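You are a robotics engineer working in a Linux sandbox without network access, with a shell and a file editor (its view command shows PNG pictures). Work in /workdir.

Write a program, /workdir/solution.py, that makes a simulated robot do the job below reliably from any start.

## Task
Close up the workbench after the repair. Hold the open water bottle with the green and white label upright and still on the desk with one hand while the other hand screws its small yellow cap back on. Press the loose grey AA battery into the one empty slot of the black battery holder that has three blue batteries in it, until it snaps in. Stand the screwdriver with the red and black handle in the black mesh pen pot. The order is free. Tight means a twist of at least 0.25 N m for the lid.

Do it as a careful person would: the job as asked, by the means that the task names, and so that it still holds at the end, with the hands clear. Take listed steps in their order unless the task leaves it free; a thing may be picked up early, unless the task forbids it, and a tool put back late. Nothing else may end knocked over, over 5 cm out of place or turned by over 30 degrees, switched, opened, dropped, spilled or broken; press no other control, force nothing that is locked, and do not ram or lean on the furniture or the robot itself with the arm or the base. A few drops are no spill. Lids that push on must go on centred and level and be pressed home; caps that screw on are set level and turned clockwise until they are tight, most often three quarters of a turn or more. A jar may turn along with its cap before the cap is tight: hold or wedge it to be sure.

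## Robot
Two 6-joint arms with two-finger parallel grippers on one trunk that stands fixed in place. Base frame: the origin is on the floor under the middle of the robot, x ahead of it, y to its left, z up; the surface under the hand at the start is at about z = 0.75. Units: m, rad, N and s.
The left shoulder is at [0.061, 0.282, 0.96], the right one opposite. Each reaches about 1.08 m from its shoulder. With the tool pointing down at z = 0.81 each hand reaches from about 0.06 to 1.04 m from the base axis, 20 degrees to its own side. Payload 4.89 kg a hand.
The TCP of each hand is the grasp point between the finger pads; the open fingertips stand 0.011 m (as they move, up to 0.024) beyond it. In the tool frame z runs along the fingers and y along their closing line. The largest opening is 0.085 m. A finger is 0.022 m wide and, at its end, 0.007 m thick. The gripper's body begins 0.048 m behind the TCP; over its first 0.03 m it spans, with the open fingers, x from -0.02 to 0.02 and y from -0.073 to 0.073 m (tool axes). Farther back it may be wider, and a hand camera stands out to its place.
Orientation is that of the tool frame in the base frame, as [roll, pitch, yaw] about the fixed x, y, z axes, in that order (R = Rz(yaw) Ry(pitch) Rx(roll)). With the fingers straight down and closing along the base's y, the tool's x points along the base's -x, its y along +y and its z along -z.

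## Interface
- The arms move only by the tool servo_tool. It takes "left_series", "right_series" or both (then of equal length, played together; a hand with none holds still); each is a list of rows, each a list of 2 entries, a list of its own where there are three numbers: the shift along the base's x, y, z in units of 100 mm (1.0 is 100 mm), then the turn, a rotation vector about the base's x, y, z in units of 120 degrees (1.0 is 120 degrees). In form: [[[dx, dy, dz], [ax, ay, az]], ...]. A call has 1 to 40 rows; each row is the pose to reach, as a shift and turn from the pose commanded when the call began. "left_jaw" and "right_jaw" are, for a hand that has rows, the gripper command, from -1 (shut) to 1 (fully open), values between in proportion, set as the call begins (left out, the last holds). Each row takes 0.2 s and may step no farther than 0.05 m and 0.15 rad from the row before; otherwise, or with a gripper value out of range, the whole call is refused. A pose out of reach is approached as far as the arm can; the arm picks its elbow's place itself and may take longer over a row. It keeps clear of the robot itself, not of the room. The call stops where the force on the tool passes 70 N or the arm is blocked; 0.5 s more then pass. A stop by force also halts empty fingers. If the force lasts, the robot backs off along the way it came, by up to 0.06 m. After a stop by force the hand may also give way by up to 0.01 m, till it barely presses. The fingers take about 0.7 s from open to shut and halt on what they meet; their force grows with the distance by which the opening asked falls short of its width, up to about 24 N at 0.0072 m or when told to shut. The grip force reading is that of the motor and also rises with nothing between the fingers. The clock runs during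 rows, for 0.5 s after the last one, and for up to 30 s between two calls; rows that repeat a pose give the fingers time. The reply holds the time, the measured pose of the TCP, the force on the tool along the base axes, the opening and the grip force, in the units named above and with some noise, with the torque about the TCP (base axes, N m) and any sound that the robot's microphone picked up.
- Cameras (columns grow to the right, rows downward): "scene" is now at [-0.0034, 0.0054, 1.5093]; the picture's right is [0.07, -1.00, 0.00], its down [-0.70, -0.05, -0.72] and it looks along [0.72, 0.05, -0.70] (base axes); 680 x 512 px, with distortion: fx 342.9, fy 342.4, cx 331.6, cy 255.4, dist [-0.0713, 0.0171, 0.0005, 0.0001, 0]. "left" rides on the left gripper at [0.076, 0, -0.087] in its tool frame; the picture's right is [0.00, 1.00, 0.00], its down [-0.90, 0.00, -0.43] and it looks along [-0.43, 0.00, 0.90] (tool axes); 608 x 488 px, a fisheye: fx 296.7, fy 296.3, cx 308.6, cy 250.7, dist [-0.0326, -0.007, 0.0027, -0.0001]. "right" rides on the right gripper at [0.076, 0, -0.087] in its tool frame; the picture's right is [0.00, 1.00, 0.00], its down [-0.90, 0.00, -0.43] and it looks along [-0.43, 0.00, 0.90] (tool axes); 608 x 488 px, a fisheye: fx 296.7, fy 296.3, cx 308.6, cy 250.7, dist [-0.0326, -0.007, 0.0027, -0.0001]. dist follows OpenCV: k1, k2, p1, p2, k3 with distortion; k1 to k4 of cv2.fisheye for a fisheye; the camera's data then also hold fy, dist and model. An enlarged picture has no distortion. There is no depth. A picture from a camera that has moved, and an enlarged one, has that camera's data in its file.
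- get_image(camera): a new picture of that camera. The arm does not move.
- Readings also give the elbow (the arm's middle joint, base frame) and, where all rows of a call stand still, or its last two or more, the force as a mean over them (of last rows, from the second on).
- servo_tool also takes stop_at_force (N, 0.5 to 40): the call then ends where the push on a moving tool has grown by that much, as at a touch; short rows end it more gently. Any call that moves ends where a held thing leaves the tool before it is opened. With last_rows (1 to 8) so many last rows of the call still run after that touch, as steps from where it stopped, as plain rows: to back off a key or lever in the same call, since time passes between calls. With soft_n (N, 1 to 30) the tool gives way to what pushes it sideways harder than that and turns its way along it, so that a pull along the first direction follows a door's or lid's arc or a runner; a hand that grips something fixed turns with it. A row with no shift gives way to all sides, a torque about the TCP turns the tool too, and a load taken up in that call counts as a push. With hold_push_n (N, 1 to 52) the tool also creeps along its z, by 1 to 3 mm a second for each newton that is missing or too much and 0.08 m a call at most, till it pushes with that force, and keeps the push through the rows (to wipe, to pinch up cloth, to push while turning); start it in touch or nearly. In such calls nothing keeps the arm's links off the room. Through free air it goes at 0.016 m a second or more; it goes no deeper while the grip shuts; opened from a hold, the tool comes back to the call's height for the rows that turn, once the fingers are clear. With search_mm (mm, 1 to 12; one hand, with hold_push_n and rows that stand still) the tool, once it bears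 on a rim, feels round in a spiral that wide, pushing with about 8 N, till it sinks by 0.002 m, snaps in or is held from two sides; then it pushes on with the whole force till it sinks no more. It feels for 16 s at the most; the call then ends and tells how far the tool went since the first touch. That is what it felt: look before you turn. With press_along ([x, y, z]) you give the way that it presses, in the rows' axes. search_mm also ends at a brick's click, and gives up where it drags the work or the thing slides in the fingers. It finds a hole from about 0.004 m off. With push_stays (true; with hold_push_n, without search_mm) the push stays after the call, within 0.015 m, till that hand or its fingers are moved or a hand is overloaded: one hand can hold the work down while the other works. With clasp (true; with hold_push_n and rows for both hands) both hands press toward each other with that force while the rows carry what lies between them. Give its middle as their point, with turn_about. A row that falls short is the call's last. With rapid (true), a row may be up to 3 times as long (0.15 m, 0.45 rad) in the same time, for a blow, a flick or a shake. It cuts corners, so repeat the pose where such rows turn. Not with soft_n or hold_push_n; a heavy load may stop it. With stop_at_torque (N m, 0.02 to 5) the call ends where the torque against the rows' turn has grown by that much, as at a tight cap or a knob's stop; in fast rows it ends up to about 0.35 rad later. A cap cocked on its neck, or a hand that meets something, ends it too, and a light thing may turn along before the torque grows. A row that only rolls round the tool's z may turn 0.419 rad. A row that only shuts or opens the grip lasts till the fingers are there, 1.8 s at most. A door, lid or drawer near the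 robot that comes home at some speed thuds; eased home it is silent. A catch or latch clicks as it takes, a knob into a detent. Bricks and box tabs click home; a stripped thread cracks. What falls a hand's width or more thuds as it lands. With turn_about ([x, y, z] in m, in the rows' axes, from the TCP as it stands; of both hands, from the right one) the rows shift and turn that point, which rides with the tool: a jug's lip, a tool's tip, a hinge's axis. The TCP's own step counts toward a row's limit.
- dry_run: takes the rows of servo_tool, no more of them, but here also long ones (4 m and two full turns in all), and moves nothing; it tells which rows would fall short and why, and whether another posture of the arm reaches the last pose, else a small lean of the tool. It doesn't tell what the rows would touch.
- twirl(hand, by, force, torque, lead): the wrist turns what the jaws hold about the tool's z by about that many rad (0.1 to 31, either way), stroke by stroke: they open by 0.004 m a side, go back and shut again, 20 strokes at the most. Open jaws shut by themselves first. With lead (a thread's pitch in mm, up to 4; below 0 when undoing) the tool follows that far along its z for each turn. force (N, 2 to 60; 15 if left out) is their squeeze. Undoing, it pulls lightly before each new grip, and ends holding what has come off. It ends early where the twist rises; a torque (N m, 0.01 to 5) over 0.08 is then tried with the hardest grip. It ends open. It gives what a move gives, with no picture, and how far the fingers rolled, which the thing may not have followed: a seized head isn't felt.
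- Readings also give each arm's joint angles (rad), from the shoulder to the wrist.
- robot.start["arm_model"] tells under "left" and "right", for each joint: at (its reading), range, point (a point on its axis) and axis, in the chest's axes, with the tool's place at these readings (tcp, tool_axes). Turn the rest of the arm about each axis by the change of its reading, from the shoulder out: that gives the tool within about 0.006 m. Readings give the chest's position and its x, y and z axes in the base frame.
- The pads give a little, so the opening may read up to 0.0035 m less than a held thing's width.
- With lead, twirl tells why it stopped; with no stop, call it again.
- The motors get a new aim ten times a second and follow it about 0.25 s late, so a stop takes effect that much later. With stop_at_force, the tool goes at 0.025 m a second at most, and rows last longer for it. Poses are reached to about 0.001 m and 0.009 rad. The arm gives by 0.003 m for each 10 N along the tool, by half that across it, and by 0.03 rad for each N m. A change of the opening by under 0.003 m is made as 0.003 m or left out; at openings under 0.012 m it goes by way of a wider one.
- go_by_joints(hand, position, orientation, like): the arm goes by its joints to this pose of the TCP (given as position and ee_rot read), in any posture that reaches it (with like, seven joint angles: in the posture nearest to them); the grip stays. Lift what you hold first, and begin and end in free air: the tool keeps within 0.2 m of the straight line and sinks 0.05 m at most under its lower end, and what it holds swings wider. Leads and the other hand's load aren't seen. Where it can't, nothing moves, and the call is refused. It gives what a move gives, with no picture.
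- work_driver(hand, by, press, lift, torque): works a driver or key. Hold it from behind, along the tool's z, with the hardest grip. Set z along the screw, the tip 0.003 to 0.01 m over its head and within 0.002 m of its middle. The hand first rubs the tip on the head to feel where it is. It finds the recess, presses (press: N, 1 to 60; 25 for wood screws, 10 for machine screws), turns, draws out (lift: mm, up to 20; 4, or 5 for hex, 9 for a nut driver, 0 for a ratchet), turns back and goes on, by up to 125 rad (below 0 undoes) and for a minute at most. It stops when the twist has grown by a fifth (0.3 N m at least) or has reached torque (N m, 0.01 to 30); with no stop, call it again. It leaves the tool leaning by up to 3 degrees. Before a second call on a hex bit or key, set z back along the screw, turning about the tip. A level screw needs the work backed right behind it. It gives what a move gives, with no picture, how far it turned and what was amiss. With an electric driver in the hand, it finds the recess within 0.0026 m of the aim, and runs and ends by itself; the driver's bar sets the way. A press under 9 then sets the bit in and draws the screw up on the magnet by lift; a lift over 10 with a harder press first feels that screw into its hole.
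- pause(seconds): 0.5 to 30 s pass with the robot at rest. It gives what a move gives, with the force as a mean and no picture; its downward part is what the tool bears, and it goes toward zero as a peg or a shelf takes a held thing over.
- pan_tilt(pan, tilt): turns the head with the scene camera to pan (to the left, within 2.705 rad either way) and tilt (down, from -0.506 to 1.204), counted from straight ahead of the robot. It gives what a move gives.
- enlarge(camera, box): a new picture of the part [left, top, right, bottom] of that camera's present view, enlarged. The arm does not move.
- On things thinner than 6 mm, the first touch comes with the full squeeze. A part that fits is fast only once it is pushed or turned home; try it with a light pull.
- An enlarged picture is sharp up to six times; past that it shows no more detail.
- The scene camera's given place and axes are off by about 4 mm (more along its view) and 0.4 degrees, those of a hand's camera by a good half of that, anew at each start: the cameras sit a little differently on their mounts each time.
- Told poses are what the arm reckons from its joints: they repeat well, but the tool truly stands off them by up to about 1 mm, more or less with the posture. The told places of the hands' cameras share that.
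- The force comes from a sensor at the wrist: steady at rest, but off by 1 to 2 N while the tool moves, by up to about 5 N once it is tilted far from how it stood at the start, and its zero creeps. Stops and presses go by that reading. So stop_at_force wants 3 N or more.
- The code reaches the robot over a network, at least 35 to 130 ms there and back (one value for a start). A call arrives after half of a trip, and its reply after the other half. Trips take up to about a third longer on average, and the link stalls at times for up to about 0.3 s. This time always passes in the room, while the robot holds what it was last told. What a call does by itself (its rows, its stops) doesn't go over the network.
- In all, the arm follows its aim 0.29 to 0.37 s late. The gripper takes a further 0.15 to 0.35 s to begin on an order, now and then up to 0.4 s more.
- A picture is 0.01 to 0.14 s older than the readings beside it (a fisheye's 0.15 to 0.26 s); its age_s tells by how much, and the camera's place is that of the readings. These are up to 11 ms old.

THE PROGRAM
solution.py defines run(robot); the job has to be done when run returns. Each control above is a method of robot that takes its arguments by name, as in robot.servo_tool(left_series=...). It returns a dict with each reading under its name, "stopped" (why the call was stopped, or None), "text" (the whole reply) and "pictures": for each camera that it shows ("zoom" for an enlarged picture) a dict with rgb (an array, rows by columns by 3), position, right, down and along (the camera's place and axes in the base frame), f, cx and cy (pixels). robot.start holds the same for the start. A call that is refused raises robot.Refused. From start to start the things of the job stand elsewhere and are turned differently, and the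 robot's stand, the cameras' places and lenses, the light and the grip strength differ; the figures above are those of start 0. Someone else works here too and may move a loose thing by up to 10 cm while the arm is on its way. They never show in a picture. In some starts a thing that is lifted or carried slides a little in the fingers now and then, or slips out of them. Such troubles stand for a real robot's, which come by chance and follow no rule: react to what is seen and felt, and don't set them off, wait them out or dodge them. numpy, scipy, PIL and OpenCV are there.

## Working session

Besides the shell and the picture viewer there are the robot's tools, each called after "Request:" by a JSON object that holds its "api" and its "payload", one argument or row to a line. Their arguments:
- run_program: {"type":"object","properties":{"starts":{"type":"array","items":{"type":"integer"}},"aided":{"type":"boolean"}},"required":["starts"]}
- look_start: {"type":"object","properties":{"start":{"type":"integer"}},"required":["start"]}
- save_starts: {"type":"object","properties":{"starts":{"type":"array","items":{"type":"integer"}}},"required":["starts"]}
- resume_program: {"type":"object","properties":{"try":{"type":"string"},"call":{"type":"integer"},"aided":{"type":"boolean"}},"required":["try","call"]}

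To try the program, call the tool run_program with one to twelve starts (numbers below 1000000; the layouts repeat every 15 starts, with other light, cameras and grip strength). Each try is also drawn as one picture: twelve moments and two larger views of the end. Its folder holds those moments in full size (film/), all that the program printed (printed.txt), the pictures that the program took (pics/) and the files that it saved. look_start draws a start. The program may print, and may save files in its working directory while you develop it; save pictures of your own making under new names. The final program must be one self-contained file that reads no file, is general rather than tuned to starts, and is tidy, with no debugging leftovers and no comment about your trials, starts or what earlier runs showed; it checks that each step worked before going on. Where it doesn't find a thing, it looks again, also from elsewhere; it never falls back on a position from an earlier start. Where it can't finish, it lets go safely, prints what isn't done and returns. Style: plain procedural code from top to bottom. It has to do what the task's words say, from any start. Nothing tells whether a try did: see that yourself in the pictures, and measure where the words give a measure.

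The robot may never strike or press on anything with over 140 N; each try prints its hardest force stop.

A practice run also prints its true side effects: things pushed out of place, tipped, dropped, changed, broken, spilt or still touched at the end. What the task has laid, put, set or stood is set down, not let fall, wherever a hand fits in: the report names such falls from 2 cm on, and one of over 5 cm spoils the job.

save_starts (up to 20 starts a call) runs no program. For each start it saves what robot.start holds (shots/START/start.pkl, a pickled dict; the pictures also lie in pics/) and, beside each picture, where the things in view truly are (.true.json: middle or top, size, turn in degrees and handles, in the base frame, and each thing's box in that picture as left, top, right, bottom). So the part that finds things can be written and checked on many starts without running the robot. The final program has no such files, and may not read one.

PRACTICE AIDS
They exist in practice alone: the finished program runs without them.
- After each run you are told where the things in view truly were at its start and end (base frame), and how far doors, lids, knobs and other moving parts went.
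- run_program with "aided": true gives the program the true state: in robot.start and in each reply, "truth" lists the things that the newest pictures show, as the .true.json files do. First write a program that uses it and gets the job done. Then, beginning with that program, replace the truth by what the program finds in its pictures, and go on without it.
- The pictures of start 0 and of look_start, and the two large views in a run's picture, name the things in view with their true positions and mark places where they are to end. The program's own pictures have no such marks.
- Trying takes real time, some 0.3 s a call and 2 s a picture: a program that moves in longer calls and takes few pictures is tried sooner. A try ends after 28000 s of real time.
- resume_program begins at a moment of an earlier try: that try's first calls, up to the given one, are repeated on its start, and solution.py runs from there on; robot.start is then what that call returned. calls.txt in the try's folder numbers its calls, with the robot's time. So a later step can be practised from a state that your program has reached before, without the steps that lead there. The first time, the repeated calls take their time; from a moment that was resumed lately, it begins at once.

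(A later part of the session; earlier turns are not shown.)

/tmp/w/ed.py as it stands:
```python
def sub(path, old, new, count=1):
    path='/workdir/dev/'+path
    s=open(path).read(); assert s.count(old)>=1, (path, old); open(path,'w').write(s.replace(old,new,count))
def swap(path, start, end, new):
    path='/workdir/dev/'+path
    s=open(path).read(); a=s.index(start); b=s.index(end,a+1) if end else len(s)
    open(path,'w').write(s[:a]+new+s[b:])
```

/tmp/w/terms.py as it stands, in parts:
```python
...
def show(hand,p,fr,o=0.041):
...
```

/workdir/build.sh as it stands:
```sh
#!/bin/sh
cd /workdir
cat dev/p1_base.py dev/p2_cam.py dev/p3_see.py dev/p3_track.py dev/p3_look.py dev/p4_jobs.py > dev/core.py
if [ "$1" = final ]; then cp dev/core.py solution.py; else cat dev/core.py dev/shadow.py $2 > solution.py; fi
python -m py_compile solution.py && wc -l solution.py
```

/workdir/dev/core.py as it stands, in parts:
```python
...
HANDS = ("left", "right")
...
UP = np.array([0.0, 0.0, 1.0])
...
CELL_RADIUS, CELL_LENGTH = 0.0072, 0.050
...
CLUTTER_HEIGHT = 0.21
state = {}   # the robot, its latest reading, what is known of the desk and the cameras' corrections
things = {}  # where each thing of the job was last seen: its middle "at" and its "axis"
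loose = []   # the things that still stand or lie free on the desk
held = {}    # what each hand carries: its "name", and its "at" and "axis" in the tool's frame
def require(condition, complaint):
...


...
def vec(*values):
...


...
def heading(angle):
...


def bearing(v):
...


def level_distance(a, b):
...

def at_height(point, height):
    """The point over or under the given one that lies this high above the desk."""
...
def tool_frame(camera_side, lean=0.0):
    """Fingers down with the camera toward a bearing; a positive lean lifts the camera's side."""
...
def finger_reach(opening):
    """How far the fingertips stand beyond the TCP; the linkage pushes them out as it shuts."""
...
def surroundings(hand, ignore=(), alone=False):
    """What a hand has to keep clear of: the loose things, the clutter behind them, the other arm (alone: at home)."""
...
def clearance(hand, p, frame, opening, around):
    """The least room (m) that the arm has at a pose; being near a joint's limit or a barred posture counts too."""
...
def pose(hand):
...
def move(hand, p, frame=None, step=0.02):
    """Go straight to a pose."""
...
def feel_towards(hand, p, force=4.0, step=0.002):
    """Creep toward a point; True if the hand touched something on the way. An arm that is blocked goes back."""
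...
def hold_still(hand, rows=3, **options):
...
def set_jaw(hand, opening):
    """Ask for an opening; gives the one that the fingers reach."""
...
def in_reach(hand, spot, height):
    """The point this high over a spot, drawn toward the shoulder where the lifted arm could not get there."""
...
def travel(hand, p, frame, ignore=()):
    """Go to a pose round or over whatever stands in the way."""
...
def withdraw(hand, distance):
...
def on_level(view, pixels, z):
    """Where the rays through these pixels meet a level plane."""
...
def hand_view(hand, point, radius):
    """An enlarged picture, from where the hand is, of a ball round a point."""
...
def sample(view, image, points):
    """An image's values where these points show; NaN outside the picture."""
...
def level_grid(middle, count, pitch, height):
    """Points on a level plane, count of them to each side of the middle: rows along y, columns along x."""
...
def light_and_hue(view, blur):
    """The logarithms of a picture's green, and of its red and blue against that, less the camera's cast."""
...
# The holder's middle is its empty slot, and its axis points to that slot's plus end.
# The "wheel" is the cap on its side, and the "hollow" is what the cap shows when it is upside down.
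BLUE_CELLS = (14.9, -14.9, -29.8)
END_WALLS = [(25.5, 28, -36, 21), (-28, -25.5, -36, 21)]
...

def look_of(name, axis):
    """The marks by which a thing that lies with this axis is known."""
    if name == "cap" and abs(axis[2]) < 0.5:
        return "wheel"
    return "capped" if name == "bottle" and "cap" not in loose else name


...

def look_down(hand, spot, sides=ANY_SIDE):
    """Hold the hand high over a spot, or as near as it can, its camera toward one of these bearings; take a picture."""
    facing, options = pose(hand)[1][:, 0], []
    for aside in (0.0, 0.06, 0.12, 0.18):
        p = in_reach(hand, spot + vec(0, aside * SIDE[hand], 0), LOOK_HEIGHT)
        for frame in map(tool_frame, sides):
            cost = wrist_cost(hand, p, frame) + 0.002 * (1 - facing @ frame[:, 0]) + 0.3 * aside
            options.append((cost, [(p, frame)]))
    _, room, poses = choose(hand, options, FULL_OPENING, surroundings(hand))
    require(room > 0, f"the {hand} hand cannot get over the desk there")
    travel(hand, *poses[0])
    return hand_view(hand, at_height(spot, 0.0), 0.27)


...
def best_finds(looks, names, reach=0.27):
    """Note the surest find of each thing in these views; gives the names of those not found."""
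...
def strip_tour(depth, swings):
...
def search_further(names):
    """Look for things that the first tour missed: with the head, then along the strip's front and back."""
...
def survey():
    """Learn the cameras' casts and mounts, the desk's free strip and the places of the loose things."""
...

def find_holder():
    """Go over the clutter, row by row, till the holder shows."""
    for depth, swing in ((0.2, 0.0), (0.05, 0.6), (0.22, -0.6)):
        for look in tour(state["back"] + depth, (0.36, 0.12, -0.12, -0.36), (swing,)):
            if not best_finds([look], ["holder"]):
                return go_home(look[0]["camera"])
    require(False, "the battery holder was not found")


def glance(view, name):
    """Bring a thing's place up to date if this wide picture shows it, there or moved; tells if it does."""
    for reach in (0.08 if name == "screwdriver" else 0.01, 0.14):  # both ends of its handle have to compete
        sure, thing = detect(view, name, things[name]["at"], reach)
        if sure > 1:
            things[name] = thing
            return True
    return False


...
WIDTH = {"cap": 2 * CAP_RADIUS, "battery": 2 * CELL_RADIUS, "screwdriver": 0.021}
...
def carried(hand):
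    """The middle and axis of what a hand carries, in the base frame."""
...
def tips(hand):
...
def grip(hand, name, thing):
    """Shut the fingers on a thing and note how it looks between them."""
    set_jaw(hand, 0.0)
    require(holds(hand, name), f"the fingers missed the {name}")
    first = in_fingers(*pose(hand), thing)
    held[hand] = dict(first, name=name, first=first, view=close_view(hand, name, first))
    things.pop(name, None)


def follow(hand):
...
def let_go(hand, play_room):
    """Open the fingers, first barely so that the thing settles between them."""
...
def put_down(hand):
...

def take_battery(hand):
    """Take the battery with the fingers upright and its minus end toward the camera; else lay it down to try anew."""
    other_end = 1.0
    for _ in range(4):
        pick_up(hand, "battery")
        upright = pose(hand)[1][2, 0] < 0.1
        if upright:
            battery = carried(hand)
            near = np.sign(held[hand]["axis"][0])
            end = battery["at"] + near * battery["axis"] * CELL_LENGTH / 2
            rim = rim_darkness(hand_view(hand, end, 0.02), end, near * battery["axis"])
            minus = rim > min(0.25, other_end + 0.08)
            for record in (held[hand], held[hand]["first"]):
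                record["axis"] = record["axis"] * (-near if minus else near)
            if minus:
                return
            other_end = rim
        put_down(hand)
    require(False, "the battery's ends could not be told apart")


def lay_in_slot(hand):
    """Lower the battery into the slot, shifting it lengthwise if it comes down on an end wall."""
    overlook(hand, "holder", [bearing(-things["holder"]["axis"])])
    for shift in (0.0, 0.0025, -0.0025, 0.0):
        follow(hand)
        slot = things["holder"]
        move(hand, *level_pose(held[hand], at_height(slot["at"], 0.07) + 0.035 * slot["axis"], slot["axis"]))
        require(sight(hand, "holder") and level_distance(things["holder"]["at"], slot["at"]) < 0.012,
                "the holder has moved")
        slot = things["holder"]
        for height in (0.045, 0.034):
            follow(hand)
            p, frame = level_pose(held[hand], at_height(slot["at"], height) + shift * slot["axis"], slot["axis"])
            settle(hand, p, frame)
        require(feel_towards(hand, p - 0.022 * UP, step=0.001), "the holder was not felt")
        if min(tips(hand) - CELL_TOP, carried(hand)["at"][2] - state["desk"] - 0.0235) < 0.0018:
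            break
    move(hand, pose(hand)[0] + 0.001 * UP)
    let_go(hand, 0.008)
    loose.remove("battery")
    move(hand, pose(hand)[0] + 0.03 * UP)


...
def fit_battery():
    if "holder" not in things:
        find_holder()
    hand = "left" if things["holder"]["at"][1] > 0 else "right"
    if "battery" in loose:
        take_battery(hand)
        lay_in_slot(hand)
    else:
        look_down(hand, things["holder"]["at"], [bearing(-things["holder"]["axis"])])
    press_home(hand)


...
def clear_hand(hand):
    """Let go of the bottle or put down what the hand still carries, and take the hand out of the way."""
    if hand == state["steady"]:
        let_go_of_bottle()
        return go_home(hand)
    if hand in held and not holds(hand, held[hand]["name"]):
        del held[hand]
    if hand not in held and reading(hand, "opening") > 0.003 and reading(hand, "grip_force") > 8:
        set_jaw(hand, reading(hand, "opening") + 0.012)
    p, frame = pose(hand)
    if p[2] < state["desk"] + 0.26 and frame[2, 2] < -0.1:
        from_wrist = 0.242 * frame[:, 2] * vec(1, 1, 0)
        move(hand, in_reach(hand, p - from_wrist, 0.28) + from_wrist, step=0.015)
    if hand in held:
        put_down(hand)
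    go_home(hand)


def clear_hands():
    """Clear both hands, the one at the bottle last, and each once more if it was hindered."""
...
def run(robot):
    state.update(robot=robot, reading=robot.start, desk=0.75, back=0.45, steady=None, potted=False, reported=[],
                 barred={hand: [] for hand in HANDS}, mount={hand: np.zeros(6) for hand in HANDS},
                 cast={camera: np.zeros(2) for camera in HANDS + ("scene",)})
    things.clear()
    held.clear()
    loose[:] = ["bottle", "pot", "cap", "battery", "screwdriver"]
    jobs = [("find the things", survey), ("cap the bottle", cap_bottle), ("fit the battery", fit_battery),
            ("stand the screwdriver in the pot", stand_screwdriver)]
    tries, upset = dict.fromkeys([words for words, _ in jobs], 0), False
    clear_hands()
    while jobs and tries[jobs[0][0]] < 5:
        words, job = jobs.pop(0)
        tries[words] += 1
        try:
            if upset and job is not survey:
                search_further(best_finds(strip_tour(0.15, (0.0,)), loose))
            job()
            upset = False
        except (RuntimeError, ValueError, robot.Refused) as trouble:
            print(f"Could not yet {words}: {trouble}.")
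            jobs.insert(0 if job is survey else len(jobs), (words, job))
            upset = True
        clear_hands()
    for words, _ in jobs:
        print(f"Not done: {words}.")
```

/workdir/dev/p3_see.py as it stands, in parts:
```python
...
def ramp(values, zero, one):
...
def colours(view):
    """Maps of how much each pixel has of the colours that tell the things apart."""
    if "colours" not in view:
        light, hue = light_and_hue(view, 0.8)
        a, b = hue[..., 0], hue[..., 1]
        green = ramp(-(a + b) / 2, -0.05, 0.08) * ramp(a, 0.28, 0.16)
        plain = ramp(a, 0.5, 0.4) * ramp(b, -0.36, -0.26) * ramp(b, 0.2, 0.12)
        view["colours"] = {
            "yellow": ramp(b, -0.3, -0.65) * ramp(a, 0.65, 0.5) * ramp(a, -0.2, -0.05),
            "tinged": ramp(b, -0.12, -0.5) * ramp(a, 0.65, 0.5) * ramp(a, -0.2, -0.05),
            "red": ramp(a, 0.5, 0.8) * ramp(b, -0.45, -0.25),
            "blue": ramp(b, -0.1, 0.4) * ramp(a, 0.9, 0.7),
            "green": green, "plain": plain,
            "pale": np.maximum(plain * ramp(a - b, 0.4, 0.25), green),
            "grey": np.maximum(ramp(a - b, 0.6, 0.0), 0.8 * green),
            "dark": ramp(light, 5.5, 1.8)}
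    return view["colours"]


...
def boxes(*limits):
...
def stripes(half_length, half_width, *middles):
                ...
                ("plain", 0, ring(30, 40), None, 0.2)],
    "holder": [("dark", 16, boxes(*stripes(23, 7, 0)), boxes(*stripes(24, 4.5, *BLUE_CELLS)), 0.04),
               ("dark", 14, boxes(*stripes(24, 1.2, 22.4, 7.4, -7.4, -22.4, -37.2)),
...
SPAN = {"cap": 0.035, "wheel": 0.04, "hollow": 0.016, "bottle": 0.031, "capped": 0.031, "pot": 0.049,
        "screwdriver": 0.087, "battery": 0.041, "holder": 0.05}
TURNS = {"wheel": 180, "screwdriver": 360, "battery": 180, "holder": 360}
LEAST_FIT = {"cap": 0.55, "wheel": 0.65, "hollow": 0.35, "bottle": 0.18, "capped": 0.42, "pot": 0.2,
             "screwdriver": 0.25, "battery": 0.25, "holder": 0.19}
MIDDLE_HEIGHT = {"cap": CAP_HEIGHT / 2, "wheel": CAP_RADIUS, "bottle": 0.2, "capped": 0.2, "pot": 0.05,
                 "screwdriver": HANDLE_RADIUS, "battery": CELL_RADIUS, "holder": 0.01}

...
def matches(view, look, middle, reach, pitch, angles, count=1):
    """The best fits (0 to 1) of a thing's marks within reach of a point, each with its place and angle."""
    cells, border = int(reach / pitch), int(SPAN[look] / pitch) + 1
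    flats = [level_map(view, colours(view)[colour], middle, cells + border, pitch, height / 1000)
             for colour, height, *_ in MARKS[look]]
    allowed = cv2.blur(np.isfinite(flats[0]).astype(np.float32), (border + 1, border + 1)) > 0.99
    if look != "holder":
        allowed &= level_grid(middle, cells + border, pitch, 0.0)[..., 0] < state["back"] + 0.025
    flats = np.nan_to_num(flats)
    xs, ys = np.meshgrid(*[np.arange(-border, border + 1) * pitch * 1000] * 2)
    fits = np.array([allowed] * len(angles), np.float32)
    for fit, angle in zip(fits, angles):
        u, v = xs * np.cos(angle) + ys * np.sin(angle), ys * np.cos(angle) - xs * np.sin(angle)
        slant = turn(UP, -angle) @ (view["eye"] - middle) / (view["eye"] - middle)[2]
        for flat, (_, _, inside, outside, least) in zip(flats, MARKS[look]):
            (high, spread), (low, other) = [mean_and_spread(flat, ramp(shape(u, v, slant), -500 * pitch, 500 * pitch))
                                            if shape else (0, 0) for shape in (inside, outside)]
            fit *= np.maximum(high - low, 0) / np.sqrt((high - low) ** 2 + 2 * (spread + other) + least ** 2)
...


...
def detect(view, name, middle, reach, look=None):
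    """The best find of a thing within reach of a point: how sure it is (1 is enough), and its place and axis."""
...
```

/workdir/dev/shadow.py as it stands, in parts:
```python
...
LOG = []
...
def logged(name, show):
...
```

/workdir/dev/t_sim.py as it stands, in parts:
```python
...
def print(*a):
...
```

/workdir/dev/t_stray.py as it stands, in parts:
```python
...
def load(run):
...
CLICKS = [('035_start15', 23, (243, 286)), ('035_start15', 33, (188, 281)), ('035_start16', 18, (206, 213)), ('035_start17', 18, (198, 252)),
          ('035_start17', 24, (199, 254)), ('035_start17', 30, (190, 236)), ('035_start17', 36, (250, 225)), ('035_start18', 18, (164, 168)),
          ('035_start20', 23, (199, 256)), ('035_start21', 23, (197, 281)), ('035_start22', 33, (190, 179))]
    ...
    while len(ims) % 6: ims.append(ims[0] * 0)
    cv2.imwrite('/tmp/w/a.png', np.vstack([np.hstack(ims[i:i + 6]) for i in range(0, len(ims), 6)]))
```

```bash
cd /workdir; python - <<'EOF'
import sys; sys.path.insert(0,'/tmp/w')
from ed import *
sub('p3_see.py', '''            "green": green, "plain": plain,
''', '''            "olive": ramp(abs(a - 0.05), 0.14, 0.06) * ramp(abs(b + 0.14), 0.18, 0.1) * ramp(light, 5.4, 5.1),
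            "green": green, "plain": plain,
''')
sub('p3_see.py', '''    "holder": [("dark", 16,''', '''    "stray": [("olive", 12, boxes(*stripes(24, 6.5, 0)), boxes(*stripes(24, 3, 11, -11)), 0.3),
              ("olive", 12, boxes(*stripes(24, 6.5, 0)), boxes((26, 34, -6.5, 6.5), (-34, -26, -6.5, 6.5)), 0.3)],
    "holder": [("dark", 16,''')
sub('p3_see.py', '"battery": 0.041, "holder": 0.05}', '"battery": 0.041, "stray": 0.036, "holder": 0.05}')
sub('p3_see.py', '"battery": 180, "holder": 360}', '"battery": 180, "stray": 180, "holder": 360}')
sub('p3_see.py', '"battery": 0.25, "holder": 0.19}', '"battery": 0.25, "stray": 0.35, "holder": 0.19}')
sub('p3_see.py', '"battery": CELL_RADIUS, "holder": 0.01}', '"battery": CELL_RADIUS, "stray": 0.011, "holder": 0.01}')
sub('p3_see.py', 'if look != "holder":', 'if look not in ("holder", "stray"):')
EOF
./build.sh final; cat > /tmp/w/s2.py <<'EOF'
import sys; sys.path.insert(0, '/workdir/dev')
from t_stray import *
A = np.radians(np.arange(0, 180, 10))
for run, n, px in CLICKS:
    d, view = load(run)
    v = view(n); at = c.on_level(v, np.array(px) * 608 / 400, 0.762)
    full = c.matches(v, 'stray', at, 0.27, 0.0022, A, 3)
    sure, th = c.detect(v, 'battery', at, 0.27, 'stray')
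    t = d['log'][n]['drop']['t']
    s2, th2 = c.detect(view(n + 1), 'battery', at, 0.02, 'stray')
    err = lambda th: (np.round(1000 * (th['at'] - t['centre'])[:2], 1), round((np.degrees(c.bearing(th['axis'])) - t['yaw'] + 90) % 180 - 90, 1)) if t and c.level_distance(at, np.array(t['centre'])) < .01 else None
    print(run, n, [(round(x[0], 2), int(1000 * c.level_distance(x[1], at))) for x in full], 'detect %.2f' % (sure * c.LEAST_FIT['stray']), err(th), 'close %.2f' % (s2 * c.LEAST_FIT['stray']), err(th2))
EOF
python /tmp/w/s2.py
```

```text
1525 solution.py
035_start15 23 [(0.65, 4), (0.48, 237), (0.35, 320)] detect 0.69 (array([0.9, 0. ]), np.float64(2.7)) close 0.33 (array([-1.1,  1.4]), np.float64(1.0))
035_start15 33 [(0.75, 3), (0.41, 235), (0.36, 246)] detect 0.80 None close 0.45 None
035_start16 18 [(0.71, 3), (0.34, 65), (0.32, 298)] detect 0.75 None close 0.41 None
035_start17 18 [(0.66, 6), (0.4, 194), (0.31, 281)] detect 0.70 (array([-1.2, -0.6]), np.float64(1.8)) close 0.34 (array([-0.8, -0.4]), np.float64(0.2))
035_start17 24 [(0.51, 4), (0.4, 188), (0.32, 252)] detect 0.54 (array([-0.4,  0.1]), np.float64(1.0)) close 0.33 (array([-1. ,  0.5]), np.float64(1.0))
035_start17 30 [(0.72, 4), (0.43, 174), (0.2, 172)] detect 0.75 (array([0.4, 0.3]), np.float64(1.1)) close 0.45 (array([-0.4,  0.5]), np.float64(-0.5))
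035_start17 36 [(0.78, 2), (0.39, 168), (0.28, 273)] detect 0.81 None close 0.17 None
035_start18 18 [(0.48, 0), (0.28, 208), (0.27, 162)] detect 0.50 None close 0.00 None
035_start20 23 [(0.68, 2), (0.33, 261), (0.32, 207)] detect 0.72 (array([0.1, 2. ]), np.float64(-1.8)) close 0.39 (array([-0.1,  2. ]), np.float64(-1.8))
035_start21 23 [(0.73, 3), (0.36, 333), (0.28, 219)] detect 0.77 None close 0.00 None
035_start22 33 [(0.68, 2), (0.3, 188), (0.29, 323)] detect 0.72 None close 0.00 None
```

```bash
cd /workdir; cat > /tmp/w/s3.py <<'EOF'
import sys; sys.path.insert(0, '/workdir/dev')
from t_stray import *
import os
A = np.radians(np.arange(0, 180, 10))
rows = []
for path in sorted(glob.glob('/workdir/runs/02[1469]_*/log.pkl')):
    run = path.split('/')[-2]
    d, view = load(run)
    if 'back' not in d['state']: continue
    for e in d['log']:
        if e['tag'] == 'look_down' and ('find_holder' in e['callers'] or 'lay_in_slot' in e['callers']):
            v = view(e['n']); at = c.on_level(v, c.vec(304, 304), 0.76)
            for fit, p, ang in c.matches(v, 'stray', at, 0.27, 0.0022, A, 3):
                if p[0] > d['state']['back'] - 0.0 and fit > 0.3:
                    im = np.dstack([c.sample(v, v['rgb'][..., j].astype(np.float32), c.level_grid(p, 60, 0.0008, 0.012)) for j in (2, 1, 0)])
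                    rows.append((fit, run, e['n'], p, np.clip(np.nan_to_num(im) * 1.3, 0, 255).astype(np.uint8), bool(e['held'])))
rows.sort(key=lambda r: -r[0]); print(len(rows))
ims = []
for r in rows[:60]:
    im = r[4].copy(); cv2.putText(im, '%.2f%s' % (r[0], ' h' * r[5]), (2, 12), 0, 0.45, (255, 255, 255), 1); ims.append(im)
while len(ims) % 10: ims.append(ims[0] * 0)
cv2.imwrite('/tmp/w/a.png', np.vstack([np.hstack(ims[i:i + 10]) for i in range(0, len(ims), 10)]))
EOF
time python /tmp/w/s3.py
```

```text
90
real	1m5.150s
user	1m4.912s
sys	0m0.205s
```

View /tmp/w/a.png

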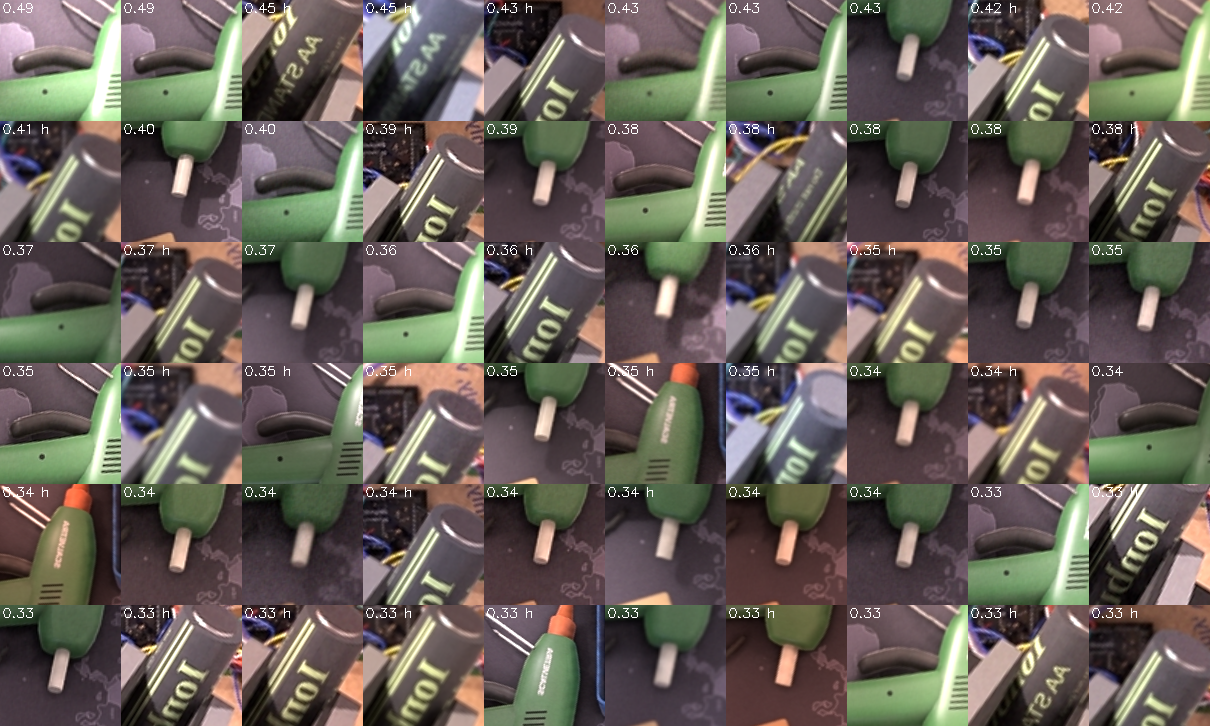

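```bash
cd /workdir; cat > /tmp/w/s4.py <<'EOF'
import sys; sys.path.insert(0, '/workdir/dev')
from t_stray import *
def printed(view, cell):
    along, across = np.mgrid[-0.02:0.02:0.0003, -0.005:0.005:0.0003][..., None]
    points = cell["at"] + along * cell["axis"] + across * np.cross(c.UP, cell["axis"])
    light, hue = c.light_and_hue(view, 0.8)
    maps = [c.sample(view, im, points) for im in (light, -hue.mean(axis=2))]
    if np.isnan(maps[0]).any(): return None
    fine = [m - cv2.GaussianBlur(m, (0, 0), 4) for m in maps]
    return np.round([1000 * np.percentile(fine[0] * fine[1], 60), 1000 * np.percentile(fine[0] * fine[1], 75), 1000 * np.mean(fine[0] * fine[1]), np.corrcoef(fine[0].ravel(), fine[1].ravel())[0, 1]], 2)
A = np.radians(np.arange(0, 180, 10))
for run, n, px in CLICKS:
    d, view = load(run)
    v = view(n); at = c.on_level(v, np.array(px) * 608 / 400, 0.762)
    for fit, p, ang in c.matches(v, 'stray', at, 0.27, 0.0022, A, 12):
        sure, th = c.detect(v, 'battery', p, 0.005, 'stray')
        for k in (1, 2):
            r = printed(view(n + k), th)
            if r is not None:
                print(run, n + k, 'TRUE ' if c.level_distance(th['at'], at) < 0.012 else '     ', '%.2f' % (sure * 0.35), np.round(th['at'][:2] - d['log'][n]['drop']['holder']['at'][:2], 2), r); break
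EOF
python /tmp/w/s4.py | sort -k3,3 -r | cut -c1-100
cat > /tmp/w/s5.py <<'EOF'
import sys; sys.path.insert(0, '/workdir/dev')
from t_stray import *
rows = []
for path in sorted(glob.glob('/workdir/runs/02[46]_*/log.pkl')):
    run = path.split('/')[-2]
    d, view = load(run)
    if 'back' not in d['state']: continue
    back = d['state']['back']; c.state['back'] = 5; c.loose[:] = ['cap']
    for e in d['log']:
        if e['tag'] == 'look_down' and ('find_holder' in e['callers'] or 'strip_tour' in e['callers']):
            v = view(e['n']); at = c.on_level(v, c.vec(304, 304), 0.76)
            mid = c.vec(back + 0.2, at[1], 0.75)
            for look in ('cap', 'wheel'):
                sure, th = c.detect(v, 'cap', mid, 0.17, look)
                if sure > 0.6:
                    im = np.dstack([c.sample(v, v['rgb'][..., j].astype(np.float32), c.level_grid(th['at'], 60, 0.0008, 0.012)) for j in (2, 1, 0)])
                    rows.append((sure, look, np.clip(np.nan_to_num(im) * 1.3, 0, 255).astype(np.uint8)))
rows.sort(key=lambda r: -r[0]); print(len(rows), [(round(r[0], 2), r[1]) for r in rows[:30]])
EOF
time python /tmp/w/s5.py
```

```text
035_start20 24 TRUE  0.72 [0. 0.] [ 7.12 10.27  6.07  0.93]
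035_start17 31 TRUE  0.75 [-0.07 -0.07] [6.62 8.78 5.18 0.92]
035_start17 25 TRUE  0.54 [-0.21 -0.08] [2.61 3.97 2.67 0.89]
035_start17 19 TRUE  0.70 [-0.23 -0.1 ] [ 5.74 10.    6.33  0.88]
035_start16 19 TRUE  0.75 [-0.04 -0.08] [ 7.54 12.25  8.99  0.89]
035_start15 34 TRUE  0.80 [-0.05  0.06] [6.02 8.12 5.98 0.89]
035_start15 24 TRUE  0.69 [-0.03  0.05] [4.39 7.22 4.88 0.82]
035_start17 20       0.45 [-0.09 -0.23] [-0.03  0.01 -0.1  -0.11]
035_start22 35       0.33 [-0.11 -0.24] [-0.03  0.02 -0.52 -0.45]
035_start17 38       0.33 [-0.17  0.15] [2.37 6.26 3.96 0.48]
035_start22 35       0.31 [-0.1  -0.24] [-0.07  0.01 -0.45 -0.35]
035_start22 35       0.28 [-0.07 -0.14] [0.01 0.05 0.04 0.05]
035_start17 20       0.26 [-0.11 -0.23] [-0.    0.05  0.16  0.15]
035_start20 25       0.25 [-0.18  0.15] [1.49 4.79 3.52 0.51]
035_start20 25       0.25 [-0.16  0.04] [ 0.01  0.07 -0.26 -0.14]
035_start17 38       0.25 [-0.08  0.15] [ 0.    0.02 -2.01 -0.41]
035_start15 35       0.25 [-0.17  0.15] [2.5  7.13 4.89 0.49]
035_start17 26       0.22 [-0.11 -0.23] [-0.01  0.05  0.21  0.22]
035_start20 25       0.20 [-0.22 -0.  ] [-0.06 -0.   -2.78 -0.86]
035_start20 25       0.20 [-0.21  0.03] [-0.09 -0.01 -2.45 -0.98]
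035_start17 25       0.17 [-0.22 -0.03] [ 0.01  0.14 -0.95 -0.5 ]
035_start17 37       0.16 [-0.21  0.01] [-0.53 -0.12 -4.2  -0.98]
035_start17 31       0.16 [-0.07 -0.15] [0.06 0.2  0.51 0.34]
035_start17 20       0.16 [-0.05 -0.16] [0.2  0.97 1.31 0.44]
035_start17 19       0.16 [-0.22 -0.03] [ 0.01  0.12 -1.06 -0.55]
035_start22 35       0.15 [-0.06 -0.2 ] [5.05 7.02 8.13 0.94]
035_start17 25       0.15 [-0.21  0.01] [-0.57 -0.13 -4.36 -0.98]
86 [(1.25, 'cap'), (1.06, 'cap'), (1.0, 'cap'), (0.96, 'wheel'), (0.94, 'cap'), (0.81, 'cap'), (0.8, 'cap'), (0.78, 'cap'), (0.76, 'cap'), (0.74, 'cap'), (0.73, 'cap'), (0.72, 'cap'), (0.72, 'wheel'), (0.72, 'cap'), (0.71, 'cap'), (0.71, 'wheel'), (0.71, 'wheel'), (0.7, 'wheel'), (0.7, 'cap'), (0.69, 'cap'), (0.69, 'cap'), (0.68, 'cap'), (0.68, 'cap'), (0.68, 'cap'), (0.68, 'cap'), (0.68, 'cap'), (0.68, 'wheel'), (0.68, 'wheel'), (0.67, 'wheel'), (0.67, 'wheel')]
real	2m54.137s
user	2m48.163s
sys	0m5.805s
```

```bash
cd /workdir; python - <<'EOF'
import sys; sys.path.insert(0,'/tmp/w')
from ed import *
sub('p3_see.py', '''# The "wheel" is the cap on its side, and the "hollow" is what the cap shows when it is upside down.
''', '''# The "wheel" is the cap on its side, the "hollow" is what the cap shows when it is upside down,
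# and the "stray" is the battery seen from afar, on whatever it has fallen.
''')
sub('p3_see.py', '''def look_of(name, axis):''', '''def green_print(view, bar):
    """How closely (up to 1) the fine light and dark on a bar goes with green, as in the battery's print."""
    along, across = np.mgrid[-0.02:0.02:0.0003, -0.005:0.005:0.0003][..., None]
    points = bar["at"] + along * bar["axis"] + across * np.cross(UP, bar["axis"])
    light, hue = light_and_hue(view, 0.8)
    flats = [sample(view, image, points) for image in (light, -hue.mean(axis=2))]
    return np.corrcoef([(flat - cv2.GaussianBlur(flat, (0, 0), 4)).ravel() for flat in flats])[0, 1]


def look_of(name, axis):''')
sub('p3_look.py', '''def glance(view, name):''', '''def find_stray(hand, spot):
    """Look round a spot from three sides for the battery, also among the clutter; None if it does not show."""
    for side in (np.pi, np.pi / 2, -np.pi / 2):
        view = look_down(hand, spot, side + vec(0, 0.5, -0.5))
        for _, at, _ in matches(view, "stray", spot, 0.27, 0.0022, np.radians(np.arange(0, 180, 10)), 4):
            sure, bar = detect(view, "battery", at, 0.005, "stray")
            if sure > 1 and green_print(hand_view(hand, bar["at"], 0.1), bar) > 0.68:
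                return bar
    return None


def glance(view, name):''')
sub('p4_jobs.py', '''    things.pop(name, None)
''', '''    things.pop(name, None)
    state["fell"].pop(name, None)
''')
sub('p4_jobs.py', '''def take_battery(hand):''', '''def pinch_stray(hand, stray, side, shift):
    """Feel a way down astride the battery among the clutter, and lift it out; tells if it came."""
    sure, seen = detect(look_down(hand, stray["at"], [side]), "battery", stray["at"], 0.04, "stray")
    require(sure > 1, "the battery is no longer there")
    stray.update(at=seen["at"], axis=seen["axis"] * np.sign(seen["axis"] @ heading(side)))
    above = at_height(stray["at"] + shift * stray["axis"], CLUTTER_HEIGHT + 0.05)
    set_jaw(hand, WIDTH["battery"] + 0.011)
    travel(hand, above, tool_frame(bearing(stray["axis"])))
    if not feel_towards(hand, at_height(above, 0.08), step=0.005):
        feel_towards(hand, at_height(above, finger_reach(0.0)))
    withdraw(hand, 0.0015)
    low = pose(hand)[0]
    if abs(set_jaw(hand, 0.0) - WIDTH["battery"]) > 0.002:
        set_jaw(hand, WIDTH["battery"] + 0.011)
    else:
        grip(hand, "battery", dict(stray, at=at_height(stray["at"], tips(hand) + 0.005)))
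        if feel_towards(hand, above, step=0.005):
            feel_towards(hand, low)
            state["fell"]["battery"] = stray["at"]
            let_go(hand, 0.011)
    move(hand, above, step=0.012)
    return hand in held


def recover_battery(hand):
    """Find the battery round where it slipped out. From among the clutter, bring it back to open desk."""
    stray, slot = find_stray(hand, at_height(state["fell"]["battery"], 0.0)), things["holder"]
    if stray is None or stray["at"][0] < state["back"] - 0.015:
        return
    things.pop("battery", None)
    if level_distance(stray["at"], slot["at"]) < 0.008 and abs(stray["axis"] @ slot["axis"]) > 0.98:
        return loose.remove("battery")
    sides = sorted([bearing(stray["axis"]), bearing(-stray["axis"])], key=lambda side: heading(side) @ slot["axis"])
    around = dict(surroundings(hand), back=np.inf)
    for shift in (0.0, 0.014, -0.014):
        for side in sides:
            room = clearance(hand, at_height(stray["at"], 0.03), tool_frame(side), 0.03, around)
            if room > 0 and pinch_stray(hand, stray, side, shift):
                return put_down(hand)
    require(False, "the battery could not be got out of the clutter")


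def take_battery(hand):''')
sub('p4_jobs.py', '''    if "battery" in loose:
        take_battery(hand)''', '''    if "battery" in loose and "battery" in state["fell"]:
        recover_battery(hand)
    if "battery" in loose:
        take_battery(hand)''')
sub('p4_jobs.py', '''        del held[hand]
''', '''        state["fell"][held.pop(hand)["name"]] = pose(hand)[0]
''')
sub('p4_jobs.py', '''potted=False, reported=[],
                 barred''', '''potted=False, reported=[],
                 fell={}, barred''')
EOF
cat > dev/x_drop.py <<'EOF'


# ---- experiment: let the battery fall over the clutter, then leave it to the program
logged('green_print', lambda r, v, bar: (round(r, 2), np.round(bar['at'], 3)))
logged('pinch_stray', lambda r, h, s, side, shift: (r, round(np.degrees(side)), shift))
logged('find_stray', lambda r, *a: r)
def _run(robot):
    state.update(robot=robot, reading=robot.start, desk=0.75, back=0.45, steady=None, potted=False, reported=[], fell={},
                 barred={hand: [] for hand in HANDS}, mount={hand: np.zeros(6) for hand in HANDS},
                 cast={camera: np.zeros(2) for camera in HANDS + ("scene",)})
    loose[:] = ["bottle", "pot", "cap", "battery", "screwdriver"]
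    clear_hands()
    survey()
    find_holder()
    hand = "left"
    slot = things["holder"]
    rng = np.random.default_rng(int(1e6 * abs(robot.start["left_position"][0])) + int(time.time()))
    for k in range(3):
        try:
            take_battery(hand)
            start = carried(hand)["at"]
            frame = tool_frame(bearing(-slot["axis"]))
            if rng.random() < 0.5:
                while True:
                    u = rng.random()
                    spot = start + u * (slot["at"] - start)
                    if spot[0] > state["back"]:
                        break
                p = in_reach(hand, spot + vec(*rng.normal(0, 0.02, 2), 0), 0.28 + 0.08 * u)
                frame = tool_frame(bearing(-slot["axis"]) - (1 - u) * 0.6)
            else:
                u = rng.random()
                p = in_reach(hand, slot["at"], 0.36) * (1 - u) + u * (at_height(slot["at"], 0.07) + 0.035 * slot["axis"])
            travel(hand, in_reach(hand, p, 0.33), frame)
            move(hand, p)
            set_jaw(hand, 0.03)
            hold_still(hand, 5)
        except RuntimeError as trouble:
            print("trouble", trouble)
        clear_hands()
        if "battery" not in state["fell"]:
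            return
        print("DROP", k, np.round(state["fell"]["battery"], 3), "view", len(LOG))
        try:
            recover_battery(hand)
        except RuntimeError as trouble:
            print("trouble", trouble)
        print("RESULT", "in slot" if "battery" not in loose else np.round(things["battery"]["at"], 2) if "battery" in things else "not fetched")
        if "battery" not in loose:
            break
        if "battery" not in things:
            clear_hands()
            search_further(best_finds(strip_tour(0.15, (0.0,)), ["battery"]))
            if "battery" not in things:
                break
    try:
        fit_battery()
    except RuntimeError as trouble:
        print("trouble", trouble)
    clear_hands()
EOF
./build.sh dev dev/x_drop.py; awk 'length > 120' dev/core.py
```

```text
1767 solution.py
```

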